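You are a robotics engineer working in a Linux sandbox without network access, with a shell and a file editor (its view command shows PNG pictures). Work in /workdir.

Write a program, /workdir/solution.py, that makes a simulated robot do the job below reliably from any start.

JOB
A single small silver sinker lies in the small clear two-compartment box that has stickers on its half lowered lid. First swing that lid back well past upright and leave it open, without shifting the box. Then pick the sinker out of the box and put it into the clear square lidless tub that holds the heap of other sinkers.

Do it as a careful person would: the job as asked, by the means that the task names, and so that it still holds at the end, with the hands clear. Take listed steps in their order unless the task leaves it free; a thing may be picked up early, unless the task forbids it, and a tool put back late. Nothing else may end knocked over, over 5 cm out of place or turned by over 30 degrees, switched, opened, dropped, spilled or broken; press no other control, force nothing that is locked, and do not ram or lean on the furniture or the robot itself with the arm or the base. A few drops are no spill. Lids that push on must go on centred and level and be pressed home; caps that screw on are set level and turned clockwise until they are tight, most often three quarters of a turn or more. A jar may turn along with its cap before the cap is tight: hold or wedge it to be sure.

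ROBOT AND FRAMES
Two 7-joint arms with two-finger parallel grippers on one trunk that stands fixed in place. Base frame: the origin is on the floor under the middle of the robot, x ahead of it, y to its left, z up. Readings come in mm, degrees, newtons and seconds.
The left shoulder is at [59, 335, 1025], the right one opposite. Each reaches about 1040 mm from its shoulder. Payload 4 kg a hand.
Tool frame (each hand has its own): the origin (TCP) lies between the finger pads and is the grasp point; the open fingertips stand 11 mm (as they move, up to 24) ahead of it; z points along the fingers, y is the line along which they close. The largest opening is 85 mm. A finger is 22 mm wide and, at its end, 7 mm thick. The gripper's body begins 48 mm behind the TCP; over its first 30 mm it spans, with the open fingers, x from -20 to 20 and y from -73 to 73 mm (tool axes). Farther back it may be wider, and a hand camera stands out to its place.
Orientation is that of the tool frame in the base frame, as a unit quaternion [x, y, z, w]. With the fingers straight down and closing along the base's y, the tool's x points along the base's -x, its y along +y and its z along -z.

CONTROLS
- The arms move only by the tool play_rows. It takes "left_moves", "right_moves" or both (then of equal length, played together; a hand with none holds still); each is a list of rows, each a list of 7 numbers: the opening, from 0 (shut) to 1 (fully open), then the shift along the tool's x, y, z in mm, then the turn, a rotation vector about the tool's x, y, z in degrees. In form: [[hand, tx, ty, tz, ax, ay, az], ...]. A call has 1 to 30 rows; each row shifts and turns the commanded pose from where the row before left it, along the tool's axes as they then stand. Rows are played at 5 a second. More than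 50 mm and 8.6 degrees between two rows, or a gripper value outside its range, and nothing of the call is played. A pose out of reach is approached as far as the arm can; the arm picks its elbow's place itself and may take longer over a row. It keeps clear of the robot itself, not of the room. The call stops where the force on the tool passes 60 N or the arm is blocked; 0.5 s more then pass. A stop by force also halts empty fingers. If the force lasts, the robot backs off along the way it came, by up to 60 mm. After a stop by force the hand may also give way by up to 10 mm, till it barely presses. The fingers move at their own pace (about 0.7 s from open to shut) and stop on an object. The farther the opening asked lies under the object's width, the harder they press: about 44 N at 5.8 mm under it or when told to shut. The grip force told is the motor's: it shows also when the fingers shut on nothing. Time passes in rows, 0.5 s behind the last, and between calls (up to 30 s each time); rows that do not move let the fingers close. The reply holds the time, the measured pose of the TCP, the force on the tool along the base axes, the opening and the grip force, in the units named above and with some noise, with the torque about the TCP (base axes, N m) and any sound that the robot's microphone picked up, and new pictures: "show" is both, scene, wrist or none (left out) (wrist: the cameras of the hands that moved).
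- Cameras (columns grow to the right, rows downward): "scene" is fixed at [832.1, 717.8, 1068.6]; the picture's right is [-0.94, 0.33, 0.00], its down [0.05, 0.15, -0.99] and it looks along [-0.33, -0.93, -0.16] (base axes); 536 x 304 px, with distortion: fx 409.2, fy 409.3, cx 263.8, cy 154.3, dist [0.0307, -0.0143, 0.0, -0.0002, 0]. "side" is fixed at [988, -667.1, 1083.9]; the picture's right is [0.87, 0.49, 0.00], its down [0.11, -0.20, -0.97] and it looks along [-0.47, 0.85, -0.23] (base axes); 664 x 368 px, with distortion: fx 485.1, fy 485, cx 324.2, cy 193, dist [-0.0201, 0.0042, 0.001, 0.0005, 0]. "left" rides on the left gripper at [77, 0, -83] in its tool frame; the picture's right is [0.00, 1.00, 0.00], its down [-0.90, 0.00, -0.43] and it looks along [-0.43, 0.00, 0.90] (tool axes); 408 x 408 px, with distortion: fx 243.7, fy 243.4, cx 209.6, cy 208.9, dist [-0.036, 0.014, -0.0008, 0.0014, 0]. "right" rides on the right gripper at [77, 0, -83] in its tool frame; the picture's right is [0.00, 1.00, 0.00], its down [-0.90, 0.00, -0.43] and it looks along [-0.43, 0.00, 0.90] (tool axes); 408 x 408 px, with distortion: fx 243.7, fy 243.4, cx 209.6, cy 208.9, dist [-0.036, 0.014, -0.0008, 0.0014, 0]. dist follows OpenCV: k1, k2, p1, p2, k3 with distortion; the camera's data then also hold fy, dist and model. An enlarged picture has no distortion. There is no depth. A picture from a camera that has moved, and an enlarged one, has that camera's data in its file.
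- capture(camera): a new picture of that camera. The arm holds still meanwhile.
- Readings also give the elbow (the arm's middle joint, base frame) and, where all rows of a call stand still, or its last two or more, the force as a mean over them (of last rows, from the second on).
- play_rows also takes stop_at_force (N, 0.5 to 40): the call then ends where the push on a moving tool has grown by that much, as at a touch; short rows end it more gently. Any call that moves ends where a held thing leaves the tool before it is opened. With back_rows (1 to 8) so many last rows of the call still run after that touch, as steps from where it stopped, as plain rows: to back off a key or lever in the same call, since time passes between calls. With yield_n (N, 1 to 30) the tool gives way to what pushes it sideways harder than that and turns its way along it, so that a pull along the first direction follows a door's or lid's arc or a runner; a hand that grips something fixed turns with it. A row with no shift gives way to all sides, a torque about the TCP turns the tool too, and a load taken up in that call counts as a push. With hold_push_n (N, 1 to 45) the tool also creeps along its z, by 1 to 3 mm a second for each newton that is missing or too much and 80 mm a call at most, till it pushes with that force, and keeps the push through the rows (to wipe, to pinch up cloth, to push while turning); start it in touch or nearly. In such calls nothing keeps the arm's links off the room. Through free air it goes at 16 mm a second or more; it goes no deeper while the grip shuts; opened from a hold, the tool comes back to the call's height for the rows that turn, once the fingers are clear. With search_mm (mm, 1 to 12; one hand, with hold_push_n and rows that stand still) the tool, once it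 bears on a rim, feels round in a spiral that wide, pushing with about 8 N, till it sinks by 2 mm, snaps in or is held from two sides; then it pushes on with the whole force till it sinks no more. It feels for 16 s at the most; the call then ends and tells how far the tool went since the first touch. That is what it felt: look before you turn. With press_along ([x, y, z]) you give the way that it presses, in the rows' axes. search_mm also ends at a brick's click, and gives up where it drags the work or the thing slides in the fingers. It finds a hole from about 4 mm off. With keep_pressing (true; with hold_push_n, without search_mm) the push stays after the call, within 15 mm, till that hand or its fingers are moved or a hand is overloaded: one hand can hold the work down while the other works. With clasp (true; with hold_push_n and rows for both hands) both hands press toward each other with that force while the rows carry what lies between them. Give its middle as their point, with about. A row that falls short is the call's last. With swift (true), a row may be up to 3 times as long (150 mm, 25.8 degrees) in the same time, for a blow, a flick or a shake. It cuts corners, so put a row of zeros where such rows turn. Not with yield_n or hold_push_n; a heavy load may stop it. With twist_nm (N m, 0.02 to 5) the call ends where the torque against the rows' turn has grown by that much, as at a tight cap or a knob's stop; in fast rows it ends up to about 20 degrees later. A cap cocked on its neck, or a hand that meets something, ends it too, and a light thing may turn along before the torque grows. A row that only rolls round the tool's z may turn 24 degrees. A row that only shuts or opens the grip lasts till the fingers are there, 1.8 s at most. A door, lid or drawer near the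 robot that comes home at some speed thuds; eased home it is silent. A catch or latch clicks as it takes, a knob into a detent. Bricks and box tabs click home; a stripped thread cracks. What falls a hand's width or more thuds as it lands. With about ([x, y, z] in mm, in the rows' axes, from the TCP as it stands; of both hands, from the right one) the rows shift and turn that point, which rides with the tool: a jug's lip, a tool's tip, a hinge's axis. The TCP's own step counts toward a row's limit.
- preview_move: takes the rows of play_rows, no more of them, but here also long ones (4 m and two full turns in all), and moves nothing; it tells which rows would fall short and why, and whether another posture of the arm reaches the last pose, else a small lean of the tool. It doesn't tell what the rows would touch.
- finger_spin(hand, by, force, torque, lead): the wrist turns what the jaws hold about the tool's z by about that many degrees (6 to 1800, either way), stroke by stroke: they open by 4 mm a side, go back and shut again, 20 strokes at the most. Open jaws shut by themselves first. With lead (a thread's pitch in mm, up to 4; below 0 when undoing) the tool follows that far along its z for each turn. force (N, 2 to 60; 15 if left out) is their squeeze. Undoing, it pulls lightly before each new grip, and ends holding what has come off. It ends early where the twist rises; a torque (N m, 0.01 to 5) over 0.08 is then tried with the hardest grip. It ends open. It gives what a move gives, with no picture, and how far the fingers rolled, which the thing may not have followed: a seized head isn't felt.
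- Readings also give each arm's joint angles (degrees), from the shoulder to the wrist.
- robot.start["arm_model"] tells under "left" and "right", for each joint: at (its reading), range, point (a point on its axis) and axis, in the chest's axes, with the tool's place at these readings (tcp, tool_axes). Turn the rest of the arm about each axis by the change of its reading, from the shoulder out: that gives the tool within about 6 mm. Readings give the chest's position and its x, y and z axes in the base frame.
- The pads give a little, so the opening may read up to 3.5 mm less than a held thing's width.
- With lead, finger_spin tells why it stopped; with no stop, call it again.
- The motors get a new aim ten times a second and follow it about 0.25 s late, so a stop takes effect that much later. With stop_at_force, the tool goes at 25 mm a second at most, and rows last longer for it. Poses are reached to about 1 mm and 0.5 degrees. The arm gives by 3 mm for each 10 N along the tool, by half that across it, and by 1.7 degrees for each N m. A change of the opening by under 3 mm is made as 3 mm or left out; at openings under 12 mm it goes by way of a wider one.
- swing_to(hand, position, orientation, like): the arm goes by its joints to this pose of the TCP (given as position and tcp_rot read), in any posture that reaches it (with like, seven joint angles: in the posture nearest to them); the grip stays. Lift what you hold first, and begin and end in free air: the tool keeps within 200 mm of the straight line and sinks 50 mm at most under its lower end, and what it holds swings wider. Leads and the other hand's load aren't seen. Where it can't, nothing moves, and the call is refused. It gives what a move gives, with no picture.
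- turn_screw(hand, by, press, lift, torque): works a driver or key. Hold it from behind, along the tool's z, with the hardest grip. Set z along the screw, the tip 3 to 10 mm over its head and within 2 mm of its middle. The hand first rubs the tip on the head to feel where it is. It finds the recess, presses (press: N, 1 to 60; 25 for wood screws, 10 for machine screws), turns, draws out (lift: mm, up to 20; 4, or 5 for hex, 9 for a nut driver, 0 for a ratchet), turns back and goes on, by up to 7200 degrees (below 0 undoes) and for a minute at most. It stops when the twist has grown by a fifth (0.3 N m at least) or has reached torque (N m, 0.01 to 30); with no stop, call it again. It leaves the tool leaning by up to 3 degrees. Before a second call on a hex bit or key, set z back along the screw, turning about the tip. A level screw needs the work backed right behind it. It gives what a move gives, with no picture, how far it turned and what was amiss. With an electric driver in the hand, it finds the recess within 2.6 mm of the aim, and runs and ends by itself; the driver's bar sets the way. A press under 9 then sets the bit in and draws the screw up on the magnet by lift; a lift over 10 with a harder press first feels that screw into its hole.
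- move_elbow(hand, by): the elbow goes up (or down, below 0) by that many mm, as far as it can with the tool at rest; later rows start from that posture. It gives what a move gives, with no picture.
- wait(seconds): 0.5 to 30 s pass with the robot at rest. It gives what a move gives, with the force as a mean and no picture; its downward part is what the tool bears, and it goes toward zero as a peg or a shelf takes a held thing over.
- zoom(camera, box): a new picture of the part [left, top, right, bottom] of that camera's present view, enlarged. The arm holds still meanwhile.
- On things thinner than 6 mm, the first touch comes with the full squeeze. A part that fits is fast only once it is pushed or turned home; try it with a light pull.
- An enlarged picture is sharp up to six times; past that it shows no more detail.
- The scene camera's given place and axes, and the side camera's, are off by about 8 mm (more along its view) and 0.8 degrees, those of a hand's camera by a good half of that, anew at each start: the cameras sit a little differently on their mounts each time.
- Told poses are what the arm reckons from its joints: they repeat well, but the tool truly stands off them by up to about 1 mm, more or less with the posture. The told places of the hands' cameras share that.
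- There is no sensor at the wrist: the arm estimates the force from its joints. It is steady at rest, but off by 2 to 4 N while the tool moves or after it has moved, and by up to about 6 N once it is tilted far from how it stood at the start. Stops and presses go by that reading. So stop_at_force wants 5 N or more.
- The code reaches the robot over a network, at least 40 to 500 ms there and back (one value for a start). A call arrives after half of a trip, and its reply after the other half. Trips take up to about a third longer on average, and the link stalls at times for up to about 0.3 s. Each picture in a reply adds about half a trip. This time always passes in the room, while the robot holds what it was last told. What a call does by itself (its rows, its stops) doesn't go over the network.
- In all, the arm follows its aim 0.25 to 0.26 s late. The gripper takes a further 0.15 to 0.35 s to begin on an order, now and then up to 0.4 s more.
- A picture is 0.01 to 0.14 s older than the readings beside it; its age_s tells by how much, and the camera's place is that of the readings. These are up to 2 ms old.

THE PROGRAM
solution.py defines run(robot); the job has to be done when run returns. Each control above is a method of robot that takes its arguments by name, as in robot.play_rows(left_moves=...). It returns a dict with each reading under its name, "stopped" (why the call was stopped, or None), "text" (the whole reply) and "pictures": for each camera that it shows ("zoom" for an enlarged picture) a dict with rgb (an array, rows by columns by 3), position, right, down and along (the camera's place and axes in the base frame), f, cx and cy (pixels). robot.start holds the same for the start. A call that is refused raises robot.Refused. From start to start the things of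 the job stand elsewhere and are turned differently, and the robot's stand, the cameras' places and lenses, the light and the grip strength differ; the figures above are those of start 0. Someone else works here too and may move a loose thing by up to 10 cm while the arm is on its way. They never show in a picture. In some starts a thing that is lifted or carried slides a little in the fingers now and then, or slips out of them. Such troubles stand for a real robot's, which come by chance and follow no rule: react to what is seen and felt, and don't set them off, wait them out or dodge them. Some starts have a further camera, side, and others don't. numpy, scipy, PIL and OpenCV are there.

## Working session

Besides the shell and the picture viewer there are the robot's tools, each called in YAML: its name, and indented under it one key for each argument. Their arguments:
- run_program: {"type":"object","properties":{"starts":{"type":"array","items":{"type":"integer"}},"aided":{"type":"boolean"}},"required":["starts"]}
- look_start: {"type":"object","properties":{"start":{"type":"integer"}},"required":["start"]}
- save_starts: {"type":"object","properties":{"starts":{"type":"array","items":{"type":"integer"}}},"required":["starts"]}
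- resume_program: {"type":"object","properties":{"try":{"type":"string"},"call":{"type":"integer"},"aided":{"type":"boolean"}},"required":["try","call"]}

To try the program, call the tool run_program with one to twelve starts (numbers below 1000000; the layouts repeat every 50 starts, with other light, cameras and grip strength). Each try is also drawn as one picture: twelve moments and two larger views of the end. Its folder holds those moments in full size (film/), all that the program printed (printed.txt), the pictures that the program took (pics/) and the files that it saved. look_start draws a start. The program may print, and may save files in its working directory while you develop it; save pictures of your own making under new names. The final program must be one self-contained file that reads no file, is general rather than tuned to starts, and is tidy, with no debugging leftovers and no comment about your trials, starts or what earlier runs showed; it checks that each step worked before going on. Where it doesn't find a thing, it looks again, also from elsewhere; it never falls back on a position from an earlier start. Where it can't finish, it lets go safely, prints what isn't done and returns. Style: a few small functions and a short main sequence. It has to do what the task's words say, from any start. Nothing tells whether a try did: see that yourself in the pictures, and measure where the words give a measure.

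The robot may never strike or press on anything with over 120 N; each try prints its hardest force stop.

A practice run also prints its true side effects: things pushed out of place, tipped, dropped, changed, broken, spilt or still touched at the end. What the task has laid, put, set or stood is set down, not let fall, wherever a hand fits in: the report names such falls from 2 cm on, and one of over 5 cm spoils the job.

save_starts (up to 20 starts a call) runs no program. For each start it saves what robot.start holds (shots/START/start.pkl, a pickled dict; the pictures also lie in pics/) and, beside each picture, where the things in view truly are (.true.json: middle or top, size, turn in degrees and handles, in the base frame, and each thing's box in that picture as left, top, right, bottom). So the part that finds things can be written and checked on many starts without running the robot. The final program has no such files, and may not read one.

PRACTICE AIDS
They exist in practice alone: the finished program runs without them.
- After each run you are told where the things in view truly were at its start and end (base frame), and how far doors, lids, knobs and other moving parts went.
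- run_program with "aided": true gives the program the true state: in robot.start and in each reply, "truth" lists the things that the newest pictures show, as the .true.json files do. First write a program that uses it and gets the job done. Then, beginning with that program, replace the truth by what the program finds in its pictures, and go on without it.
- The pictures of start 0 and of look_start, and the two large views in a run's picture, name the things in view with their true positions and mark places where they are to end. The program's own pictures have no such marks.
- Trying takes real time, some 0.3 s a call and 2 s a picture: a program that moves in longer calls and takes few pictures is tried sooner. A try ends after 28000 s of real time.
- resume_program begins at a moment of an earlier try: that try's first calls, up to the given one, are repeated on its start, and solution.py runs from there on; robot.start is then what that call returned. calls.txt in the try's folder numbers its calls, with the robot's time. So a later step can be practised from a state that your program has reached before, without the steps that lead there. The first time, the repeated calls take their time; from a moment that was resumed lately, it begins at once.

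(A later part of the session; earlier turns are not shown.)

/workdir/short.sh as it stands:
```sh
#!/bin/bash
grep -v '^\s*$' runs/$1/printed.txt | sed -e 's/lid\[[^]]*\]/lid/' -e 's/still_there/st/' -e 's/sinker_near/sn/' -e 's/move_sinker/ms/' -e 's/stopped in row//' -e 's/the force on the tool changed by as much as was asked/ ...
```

```bash
cd /workdir && for r in 252 258 263 269 275; do echo "=== $r"; ./short.sh 034_start$r | grep -e PUSHED -e 'sight' -e judge -e Done -e 'Not done' -e REFUSED -e 'stop:' | grep -v 'touch' | tail -n +5 | cut -c1-90; done
```

```text
=== 252
   PUSHED box -46 43
   PUSHED tub 33 -40
      sight box wi (0.68, [748.8 121.7 761.3   0.5  45. ])
      sight box wi (0.54, [749.1 120.9 761.7   1.   45. ])
      judge (0.61, 0.73, [748.6 119.6 762.2   0.5  45. ])
      judge (0.64, 0.64, [749.  119.2 761.7   0.6  45. ])
      judge (0.84, 0.71, [749.9 120.9 760.7   0.6 159. ])
      sight tub of (0.62, [ 678.2 -135.8  762.1  140.9    0. ])
      sight tub of (0.61, [ 677.7 -135.3  761.9  140.8    0. ])
      sight opened (0.72, [748.8 120.6 762.4   0.3 162. ])
   PUSHED tub at deliver -65 35
      judge (0.08, -0.06, [615.8 -97.  763.1 132.1   0. ])
      sight tub of (0.75, [ 677.7 -135.   761.1  140.9    0. ])
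      sight tub of (0.60, [ 677.7 -135.2  762.2  141.     0. ])
      judge (0.36, 0.67, [ 678.6 -136.4  761.9  141.     0. ])
      judge (0.34, 0.65, [ 678.4 -136.7  761.8  140.9    0. ])
   PUSHED box at end 26 63
      sight opened (0.37, [748.6 121.1 761.4   0.5 162. ])
      sight opened (0.72, [748.8 121.2 761.8   0.4 162. ])
Done: the lid is open and the sinker is in the tub.
=== 258
   PUSHED box -97 20
   PUSHED tub 18 75
      sight box wi (0.70, [698.8 118.5 759.9  -0.3  45. ])
      sight box wi (0.51, [698.9 119.  759.5  -0.3  45. ])
      judge (0.62, 0.65, [700.2 118.4 760.5   1.2  45. ])
      judge (0.62, 0.68, [699.9 118.3 758.9   0.2  45. ])
      judge (0.86, 0.77, [700.  121.3 760.4  -0.5 162. ])
      sight tub of (0.62, [ 685.  -156.9  759.6   16.1    0. ])
      sight tub of (0.75, [ 685.  -157.3  759.3   16.3    0. ])
      sight opened (0.69, [699.6 119.1 760.    0.2 165. ])
   PUSHED tub at deliver -32 -24
      judge (0.11, 0.10, [ 647.8 -182.6  756.    14.7    0. ])
      sight tub of (0.78, [ 684.8 -157.4  760.2   16.1    0. ])
      sight tub of (0.73, [ 685.  -157.3  759.4   16.1    0. ])
      judge (0.37, 0.69, [ 684.8 -157.3  759.4   16.1    0. ])
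      judge (0.36, 0.72, [ 685.1 -157.3  759.3   16.1    0. ])
   PUSHED box at end -56 62
      sight opened (0.77, [699.2 119.2 759.5  -0.  162. ])
      sight opened (0.73, [699.9 118.5 759.3  -0.1 165. ])
Done: the lid is open and the sinker is in the tub.
=== 263
   PUSHED box -52 46
   PUSHED tub -64 60
      sight box wi (0.69, [749.4  68.8 760.6  -0.2  45. ])
      sight box wi (0.52, [750.3  68.3 760.4  -0.2  45. ])
      judge (0.58, 0.75, [750.1  68.1 760.    0.4  45. ])
      judge (0.59, 0.73, [749.5  68.  759.5  -0.4  45. ])
      judge (0.83, 0.69, [750.8  69.8 762.2   0.6 159. ])
      sight tub of (0.76, [ 691.3 -264.3  760.5  176.6    0. ])
      sight tub of (0.73, [ 691.8 -264.2  760.   176.7    0. ])
      sight opened (0.74, [750.2  68.  760.7  -0.2 162. ])
   PUSHED tub at deliver 47 -28
      judge (0.07, 0.05, [ 745.7 -286.4  762.9  171.4    0. ])
      sight tub of (0.47, [ 692.2 -264.5  760.2  176.8    0. ])
      sight tub of (0.71, [ 692.5 -263.9  759.6  176.8    0. ])
      judge (0.37, 0.69, [ 692.2 -263.9  760.   176.5    0. ])
      judge (0.35, 0.72, [ 692.  -264.   760.1  176.6    0. ])
   PUSHED box at end 77 13
      sight opened (0.39, [750.6  68.6 761.4  -0.  174. ])
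      sight opened (0.76, [750.2  67.9 759.7  -0.  162. ])
Done: the lid is open and the sinker is in the tub.
=== 269
   PUSHED box 72 -28
   PUSHED tub -33 92
      sight box wi (0.18, [ 676.4 -147.3  763.8 -112.2   69. ])
      sight box wi (0.24, [ 662.5 -179.5  762.4   68.    45. ])
      sight box wi (0.22, [ 662.3 -178.3  762.3   68.2   30. ])
      sight box wi (0.28, [ 662.6 -185.7  760.2   68.1   30. ])
      sight box wi (0.21, [ 662.6 -178.5  762.    68.3   27. ])
      sight box wi (0.19, [ 662.  -178.4  762.1   68.5   30. ])
      sight box wi (0.54, [699.6  69.1 761.7   0.3  45. ])
      sight box wi (0.49, [700.9  69.7 762.1   0.4  45. ])
      judge (0.61, 0.75, [700.   70.5 761.2   0.7  45. ])
      judge (0.68, 0.73, [700.8  70.6 759.8   0.2  45. ])
      judge (0.80, 0.73, [701.1  68.9 761.4  -0.2 159. ])
      sight tub of (0.75, [ 668.8 -159.4  763.   158.     0. ])
      sight tub of (0.65, [ 668.8 -160.3  760.7  158.1    0. ])
      sight opened (0.75, [700.2  69.2 761.3   0.8 162. ])
   PUSHED tub at deliver -70 38
      judge (0.14, 0.28, [ 600.7 -127.5  760.5  152.2    0. ])
      sight tub of (0.73, [ 668.1 -159.7  761.1  158.     0. ])
      sight tub of (0.65, [ 668.9 -160.2  760.8  158.     0. ])
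      judge (0.36, 0.66, [ 668.6 -159.6  760.2  158.1    0. ])
      judge (0.34, 0.66, [ 668.4 -159.6  760.   158.2    0. ])
   PUSHED box at end 50 47
      sight opened (0.60, [702.4  69.1 761.8   0.9 168. ])
      sight opened (0.74, [701.8  68.8 760.6   1.4 162. ])
Done: the lid is open and the sinker is in the tub.
=== 275
   PUSHED box 30 78
   PUSHED tub -66 -31
      sight box wi (0.57, [750.1  71.3 762.3  -0.1  45. ])
      sight box wi (0.53, [750.4  70.8 761.7   0.   45. ])
      judge (0.66, 0.75, [750.2  71.8 761.1   0.2  45. ])
      judge (0.64, 0.70, [749.7  71.3 760.5   0.2  45. ])
      judge (0.75, 0.71, [750.4  69.7 761.3  -0.2 159. ])
      sight tub of (0.75, [ 762.3 -149.2  761.3  104.7    0. ])
      sight tub of (0.63, [ 762.8 -149.1  761.1  104.6    0. ])
      sight opened (0.75, [749.6  70.7 761.6   0.1 162. ])
   PUSHED tub at deliver 6 -38
      judge (0.10, 0.23, [ 768.4 -185.7  768.8  102.6    0. ])
      sight tub of (0.53, [ 762.7 -149.3  761.1  104.7    0. ])
      sight tub of (0.64, [ 762.9 -149.2  761.   104.7    0. ])
      judge (0.44, 0.64, [ 762.7 -148.9  760.8  104.6    0. ])
      judge (0.37, 0.61, [ 762.9 -149.2  760.8  104.8    0. ])
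   PUSHED box at end 69 -41
      sight opened (0.33, [749.8  70.8 761.3  -0.1 171. ])
      sight opened (0.76, [749.2  70.8 761.3   0.1 162. ])
Done: the lid is open and the sinker is in the tub.
```

```bash
cd /workdir && cat part1.py
```

```text
"""Swing the sorting box's lid open, then move its one sinker into the tub of sinkers.

Lengths are in mm and angles in degrees. Everything is found with the hand cameras.
"""
from collections import namedtuple

import cv2
import numpy as np
from scipy.ndimage import map_coordinates, maximum_filter
from scipy.optimize import minimize
from scipy.spatial.transform import Rotation

SHOULDER = np.array([59.0, 335.0, 1025.0])  # the left one
POSTURE = [-33, 31, -89, 109, 68, 63, -79]  # either arm's joints at work: the elbow up and out, the wrist bent
ARM = 724.0          # from shoulder to wrist, the elbow still a little bent
HAND = 333.5         # from wrist to fingertips
TIP = 24.0           # from the TCP to the shut fingertips
HALF_PAD = 11.0      # half a finger's width
FINGER = 13.5        # a finger's thickness, with its back
END = np.array([HALF_PAD, 7.0, 0.0])  # half sizes of the shut fingers' ends
FULL_GAP = 85.0

TABLE = 760.0        # a usual table's height: where the search begins, measured from there on
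FLOOR = 3.0          # thickness of the box's and the tub's bottom
WALL = 1.5           # from a rim's middle to the inside of its wall
BOX = np.array([44.0, 62.0, 30.0])  # half sizes of the rim, and its height
TUB = np.array([60.5, 62.0, 37.0])
DIVIDER = -1.5       # across the box; the box's x runs from its clasp to its hinge
HINGE = np.array([47.0, 0.0, BOX[2]])
LID = 91.0           # from the hinge to the lid's free edge
SINKER = np.array([7.0, 3.5])  # half its length and its radius
UP = np.array([0.0, 0.0, 1.0])

OPEN = 160.0         # how far the lid is swung
CARRY = TUB[2] + 9   # how high over the table the sinker is carried
WIDE, NARROW = 10.0, 4.0  # the jaws' play round the sinker: on the way down, and just before they shut
CLOSE = 240.0        # the camera's distance for measuring
SURE, MAYBE = 0.4, 0.15  # qualities of a sighting: to rely on, and worth a closer look
ALIKE = 0.5          # likeness of a thing that is where it was expected
PLAIN, FAINT = 0.46, 0.27  # scores of a sinker that is plain to see, and of a possible one


class Failed(Exception):
    """A step that could not be done."""


class Slipped(Failed):
    """The sinker left the fingers before it was set down."""

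    def __init__(self, where):
        super().__init__("the sinker slipped from the fingers")
        self.where = where


class Pose(namedtuple("Pose", "x y z yaw lid", defaults=[0.0])):
    """A thing's place: the middle of its foot, its turn and, for the box, the lid's angle."""

    def at(self, points=(0.0, 0.0, 0.0)):
        """Points of the thing's own frame, in the base frame."""
        c, s = cos_sin(self.yaw)
        return np.asarray(points, float) @ np.array([[c, s, 0], [-s, c, 0], [0, 0, 1]]) + self[:3]

    def covers(self, point, half):
        """Whether a point lies over the rectangle with these half sizes."""
        c, s = cos_sin(self.yaw)
        return bool(np.all(np.abs(np.array([[c, s], [-s, c]]) @ (point - self.at())[:2]) < half))


def cos_sin(angle):
    return np.cos(np.radians(angle)), np.sin(np.radians(angle))


def unit(vectors):
    return vectors / np.linalg.norm(vectors, axis=-1, keepdims=True)


def polish(score, start, steps):
    """Climb to the nearest peak of score; steps gives each variable's scale."""
    simplex = np.vstack([np.zeros(len(start)), np.eye(len(start))])
    best = minimize(lambda d: -score(start + d * steps), simplex[0], method="Nelder-Mead",
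                    options={"initial_simplex": simplex, "xatol": 0.02, "fatol": 1e-4})
    return start + best.x * steps


# ---------------------------------------------------------------- pictures

class View:
    """A picture, as log brightness, with the axes and the place of its camera."""

    def __init__(self, picture, axes, place):
        self.picture, self.axes, self.place = picture, axes, place
        self.image = np.log(picture["rgb"].mean(2, dtype=np.float32) + 10)
        self.hidden = np.zeros_like(self.image)

    def hide(self, outline):
        """Leave the part of the picture within these points out of all that is measured."""
        cv2.fillPoly(self.hidden, [np.int32(np.column_stack(self.pixels(outline)))], np.nan)

    def pixels(self, points):
        seen = (points - self.place) @ self.axes
        x, y = (seen[..., i] / np.maximum(seen[..., 2], 1.0) for i in (0, 1))
        k1, k2, p1, p2, _ = self.picture.get("dist", np.zeros(5))
        r = np.minimum(x * x + y * y, 4.0)
        k = 1 + r * (k1 + r * k2)
        x, y = x * k + 2 * p1 * x * y + p2 * (r + 2 * x * x), y * k + 2 * p2 * x * y + p1 * (r + 2 * y * y)
        f = self.picture["f"]
        return f * x + self.picture["cx"], self.picture.get("fy", f) * y + self.picture["cy"]

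    def pixel_size(self, point):
        return np.linalg.norm(point - self.place) / self.picture["f"]

    def blurred(self, mm, point):
        """The picture smoothed over that many mm at that point."""
        return cv2.GaussianBlur(self.image, (0, 0), max(0.6, mm / self.pixel_size(point))) + self.hidden

    def sample(self, image, points):
        """The image's values at these points, NaN where they can't be seen."""
        u, v = self.pixels(points)
        return map_coordinates(image, [v, u], order=1, cval=np.nan)

    def plan(self, middle, half, mm):
        """The level square round middle as seen from above: its points and its image."""
        steps = np.arange(-half, half + mm / 2, mm)
        points = middle + np.stack(np.meshgrid(steps, steps, [0.0], indexing="ij"), -1)[:, :, 0]
        return points, self.sample(self.blurred(0.4 * mm, middle), points)


def pad_edges(gap):
    """Points on the finger pads' sharp edges in the tool frame, and ways to their bright sides."""
    y = gap / 2
    end = TIP + 0.2 - 57.15 + np.sqrt(57.15 ** 2 - (y - 5) ** 2)  # the fingers swing on links
    edges = [((-11, y, end - 34), (-11, y, end - 7), (-1, 0, 0)),
             ((-6, y, end), (6, y, end), (0, 0, 1)),
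             ((11, y + 1.4, end - 34), (11, y + 1.4, end - 7), (0, 1, 0)),
             ((11, y + 6.4, end - 34), (11, y + 6.4, end - 14), (0, -1, 0)),
             ((11, y + 2.8, end - 37.6), (11, y + 5.2, end - 37.6), (0, 0, 1))]
    return np.concatenate([np.linspace([a, n], [b, n], 10) * [1, side, 1]
                           for a, b, n in edges for side in (1, -1)]).transpose(1, 0, 2)


def finger_outline(gap):
    """What the gripper hides from its camera, as an outline in the tool frame."""
    y = gap / 2
    half = [(0.72 * y - 0.5, -18), (0.72 * y - 0.5, -2), (y - 0.7, TIP + 1), (y + FINGER + 2, TIP + 1),
            (y + FINGER + 2, -15), (y + 36, -15), (110, -50), (110, -70)]
    return np.array([(HALF_PAD, y, z) for y, z in half] + [(HALF_PAD, -y, z) for y, z in half[::-1]])


def true_mount(view, gap):
    """Where the camera really sits, from its own fingers in a view given in the tool frame."""
    points, bright = pad_edges(gap)
    image = view.blurred(0.3, points.mean(0))

    def sharpness(shift, width):
        edge = points - np.asarray(shift)[..., None, :]
        step = view.sample(image, edge + width * bright) - view.sample(image, edge - width * bright)
        return np.tanh(np.nan_to_num(step) / 0.6).mean(-1)

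    shifts = np.mgrid[-15:15.1:1.5, -15:15.1:1.5, -18:18.1:1.5].reshape(3, -1).T
    shift = polish(lambda s: sharpness(s, 0.7), shifts[sharpness(shifts, 1.5).argmax()], 0.7)
    return view.place + shift, sharpness(shift, 0.7)


# ---------------------------------------------------------------- the box and the tub

def rectangle(half_x, half_y, z, corner=7.0):
    """The four sides of a level rectangle, without its rounded corners."""
    x, y = half_x - corner, half_y - corner
    return [[(s * half_x, -y, z), (s * half_x, y, z)] for s in (-1, 1)] + \
           [[(-x, s * half_y, z), (x, s * half_y, z)] for s in (-1, 1)]


def on_lid(angle, radius, y, lift=0.0):
    """A point of the lid in the box's frame; lift is toward the lid's outside."""
    c, s = cos_sin(angle)
    return HINGE + [lift * s - radius * c, y, lift * c + radius * s]


def tray_panels(half_x, half_y, height):
    """A clear tray as panels with their opacities: its bottom, its walls and its rim."""
    ring = np.array([(-1, -1, 0), (-1, 1, 0), (1, 1, 0), (1, -1, 0)])
    foot = ring * [half_x, half_y, 0]
    outer, inner = (ring * [half_x + d, half_y + d, 0] + height * UP for d in (1.2, -1.2))
    return [(foot, 0.15)] + [([a[i - 1], a[i], b[i], b[i - 1]], opacity) for i in range(4)
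                             for a, b, opacity in ((foot, outer, 0.15), (inner, outer, 0.5))]


def box_panels(angle):
    """The box with its divider, and its lid, skirt and clasp at that angle."""
    x, y, z = BOX
    lid = [(3, -y), (3, y), (LID, y), (LID, -y)]
    return tray_panels(*BOX) + [
        ([(-x, DIVIDER, 0), (x, DIVIDER, 0), (x, DIVIDER, z), (-x, DIVIDER, z)], 0.15),
        ([(-x, DIVIDER - 1, z), (x, DIVIDER - 1, z), (x, DIVIDER + 1, z), (-x, DIVIDER + 1, z)], 0.5),
        ([on_lid(angle, *corner, 6) for corner in lid], 0.4),
        ([on_lid(angle, LID + 1, *corner) for corner in ((-11, -7), (11, -7), (11, 2), (-11, 2))], 0.9),
    ] + [([on_lid(angle, *lid[j], lift) for j, lift in ((i - 1, 0), (i, 0), (i, 6), (i - 1, 6))], 0.45)
         for i in range(4)]


def box_lines(back):
    """The front rim, and the side rims and the divider as far back as the lid leaves them free."""
    return rectangle(*BOX)[:1] + [[(-37, y, BOX[2]), (back, y, BOX[2])] for y in (-BOX[1], DIVIDER, BOX[1])]


Model = namedtuple("Model", "name rims turn lid_angles")
HALF_SHUT_BOX = Model("box with the half lowered lid", box_lines(10), 360, range(24, 72, 3))
OPEN_BOX = Model("opened box", box_lines(37), 360, range(24, 185, 3))
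SINKER_TUB = Model("tub of sinkers", rectangle(*TUB), 180, ())


def line_contrast(view, image, lines):
    """For points along each line, how much brighter they are than both of its sides."""
    points = np.linspace(lines[:, 0], lines[:, 1], 16, axis=1)
    across = unit(np.cross((lines[:, 1] - lines[:, 0])[:, None], points - view.place))
    across *= max(3.0, 2.5 * view.pixel_size(points.mean((0, 1))))
    middle, a, b = view.sample(image, np.stack([points, points + across, points - across]))
    return np.tanh((middle - 0.75 * np.maximum(a, b) - 0.25 * np.minimum(a, b)) / 0.25)


def all_there(contrast):
    """A score that is high only if each of the lines shows."""
    return np.exp(np.log(np.maximum(contrast, 0) + 0.05).mean(0))


def rim_guesses(view, model, table, count=8, mm=2.0):
    """The likeliest poses of a model's rims, sought at all places and turns in the view."""
    rims = np.array(model.rims, float)
    distance = (table - view.place[2]) / view.axes[2, 2]
    middle = view.place + distance * (view.axes[:, 2] - 0.3 * view.axes[:, 1])
    points, plan = view.plan(np.r_[middle[:2], table + rims[0, 0, 2]], mm * round(distance / mm), mm)
    size, guesses = plan.shape, []
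    for yaw in range(0, model.turn, 3):
        turn = cv2.getRotationMatrix2D(((size[0] - 1) / 2,) * 2, -yaw, 1)
        turned = cv2.warpAffine(plan, turn, size, borderValue=np.nan)
        ridges = [np.tanh(np.nan_to_num(turned - np.maximum(np.roll(turned, 2, i), np.roll(turned, -2, i))) / 0.2)
                  for i in (0, 1)]
        strips = []
        for a, b in rims[:, :, :2] / mm:
            length = np.abs(b - a).astype(int) + 1
            strip = cv2.blur(ridges[length.argmin()], tuple(length[::-1].tolist()))
            strips.append(np.roll(maximum_filter(strip, 2), -np.rint((a + b) / 2).astype(int), (0, 1)))
        score = all_there(np.array(strips))
        peak = np.array(np.unravel_index(score.argmax(), size))
        spot = Pose(*middle[:2], table, yaw).at(np.r_[(peak - (size[0] - 1) / 2) * mm, 0])
        guesses.append((score.max(), Pose(*spot, yaw)))
    kept = []
    for _, pose in sorted(guesses, reverse=True):
        if all(np.hypot(pose.x - k.x, pose.y - k.y) > 12 or 15 < abs(pose.yaw - k.yaw) < model.turn - 15 for k in kept):
            kept.append(pose)
    return kept[:count]


def fit_rims(view, model, guess):
    """Refine a guess on the rims; gives how well they show, and the pose."""
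    image, ray = view.blurred(0.7, guess.at()), guess.at(BOX[2] * UP) - view.place

    def moved(change):  # the height changes along the line of sight
        return Pose(*guess.at() + [*change[:2], 0] + change[2] * ray / ray[2], guess.yaw + change[3])

    def shown(*changes):
        lines = np.concatenate([moved(change).at(model.rims) for change in changes])
        return np.nan_to_num(line_contrast(view, image, lines)).mean(1).reshape(len(changes), -1)

    changes = np.mgrid[-4.5:5:1.5, -4.5:5:1.5, -10:11:5, -2:3:2].reshape(4, -1).T
    best = polish(lambda c: shown(c).mean() - (c[2] / 40) ** 2, changes[shown(*changes).mean(1).argmax()], 1.0)
    return all_there(shown(best)[0]), moved(best)


def likeness(view, pose, drawings, half=170, mm=2.0):
    """For each list of panels, how well its drawing correlates with the view."""
    middle = pose.at(BOX[2] * UP)
    _, plan = view.plan(middle, half, mm)
    seen, table = np.isfinite(plan), np.nanpercentile(plan, 35)
    plan = np.fmax(plan, table)  # dark things, such as fingers, count as bare table

    def detail(image):
        return cv2.GaussianBlur(image, (0, 0), 0.8) - cv2.GaussianBlur(image, (0, 0), 4)

    scores, plan = [], detail(plan)
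    for panels in drawings:
        clear = np.ones_like(plan)
        for corners, opacity in panels:
            rays = pose.at(corners) - view.place
            spots = view.place + rays * (middle[2] - view.place[2]) / np.minimum(rays[:, 2:], -10)
            cover = np.zeros(plan.shape, np.uint8)
            cv2.fillConvexPoly(cover, np.int32(((spots - middle)[:, 1::-1] + half) / mm * 16 + 0.5), 255, cv2.LINE_8, 4)
            clear *= 1 - cover * np.float32(opacity / 255)
        near = seen & (cv2.blur(clear, (7, 7)) < 0.999)
        a, b = detail(1 - clear)[near], plan[near]
        scores.append(float(a @ b / (np.linalg.norm(a) * np.linalg.norm(b) + 1e-9)))
    return scores


def glitter(view, tub):
    """How much fine detail the tub's floor shows: the mark of its heap."""
    _, plan = view.plan(tub.at((FLOOR + SINKER[1]) * UP), 24, 1.0)
    detail = np.abs(plan - cv2.blur(plan, (9, 9)))
    return float(np.median(np.nan_to_num(detail)))


def judge(view, model, guess):
    """Fit a model near a guess; gives how well its rims show, its likeness and its pose."""
    rims, pose = fit_rims(view, model, guess)
    if not model.lid_angles:
        return rims, likeness(view, pose, [tray_panels(*TUB)])[0], pose
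    like, angle = max(zip(likeness(view, pose, map(box_panels, model.lid_angles)), model.lid_angles))
    return rims, like, pose._replace(lid=angle)


def sight(view, model, table):
    """The best match for a model anywhere in the view: its quality and its pose."""
    matches = [(0.0, Pose(0, 0, table, 0))]
    for guess in rim_guesses(view, model, table):
        rims, like, pose = judge(view, model, guess)
        if model.lid_angles or glitter(view, pose) > 0.012:
            matches.append((rims * like, pose._replace(yaw=(pose.yaw + 180) % 360 - 180)))
    return max(matches)


# ---------------------------------------------------------------- the sinker

def sinker_spots(view, middle, half, mm=0.4):
    """Shaded ovals with a closed outline within half mm of a point on a surface, the best first."""
    points, plan = view.plan(middle + SINKER[1] * UP, half + 10, mm)
    slope = np.nan_to_num(np.gradient(plan, mm))
    steep = np.linalg.norm(slope, axis=0)
    normals = np.column_stack(cos_sin(np.arange(0, 360, 10)))
    edges = [maximum_filter((np.tensordot(n, slope, 1) / (steep + 0.005)) ** 20, 3) for n in normals]
    yaws, scores = np.arange(0, 180, 10), []
    for c, s in zip(*cos_sin(yaws)):
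        oval = np.array([[c, -s], [s, c]]) * (SINKER + 0.3) / mm  # turns the unit circle into the outline
        rim = np.rint(unit(normals @ oval) @ oval.T).astype(int)   # where the outline faces along each normal
        outline = all_there(np.array([np.roll(edge, -spot, (0, 1)) for edge, spot in zip(edges, rim)]))
        body = np.linalg.norm(np.tensordot(np.linalg.inv(oval), np.mgrid[-15:16, -15:16], 1), axis=0) < 0.7
        scores.append(outline * cv2.filter2D(np.tanh(steep / 0.15), -1, body / body.sum()))
    best, yaw = np.max(scores, 0), yaws[np.argmax(scores, 0)]
    peaks = (best == maximum_filter(best, 21)) & (np.abs(points - middle)[..., :2].max(-1) <= half) & (best > FAINT)
    spots = [(best[i, j], Pose(*points[i, j, :2], middle[2], yaw[i, j])) for i, j in np.argwhere(peaks)]
    return sorted(spots, reverse=True)
```

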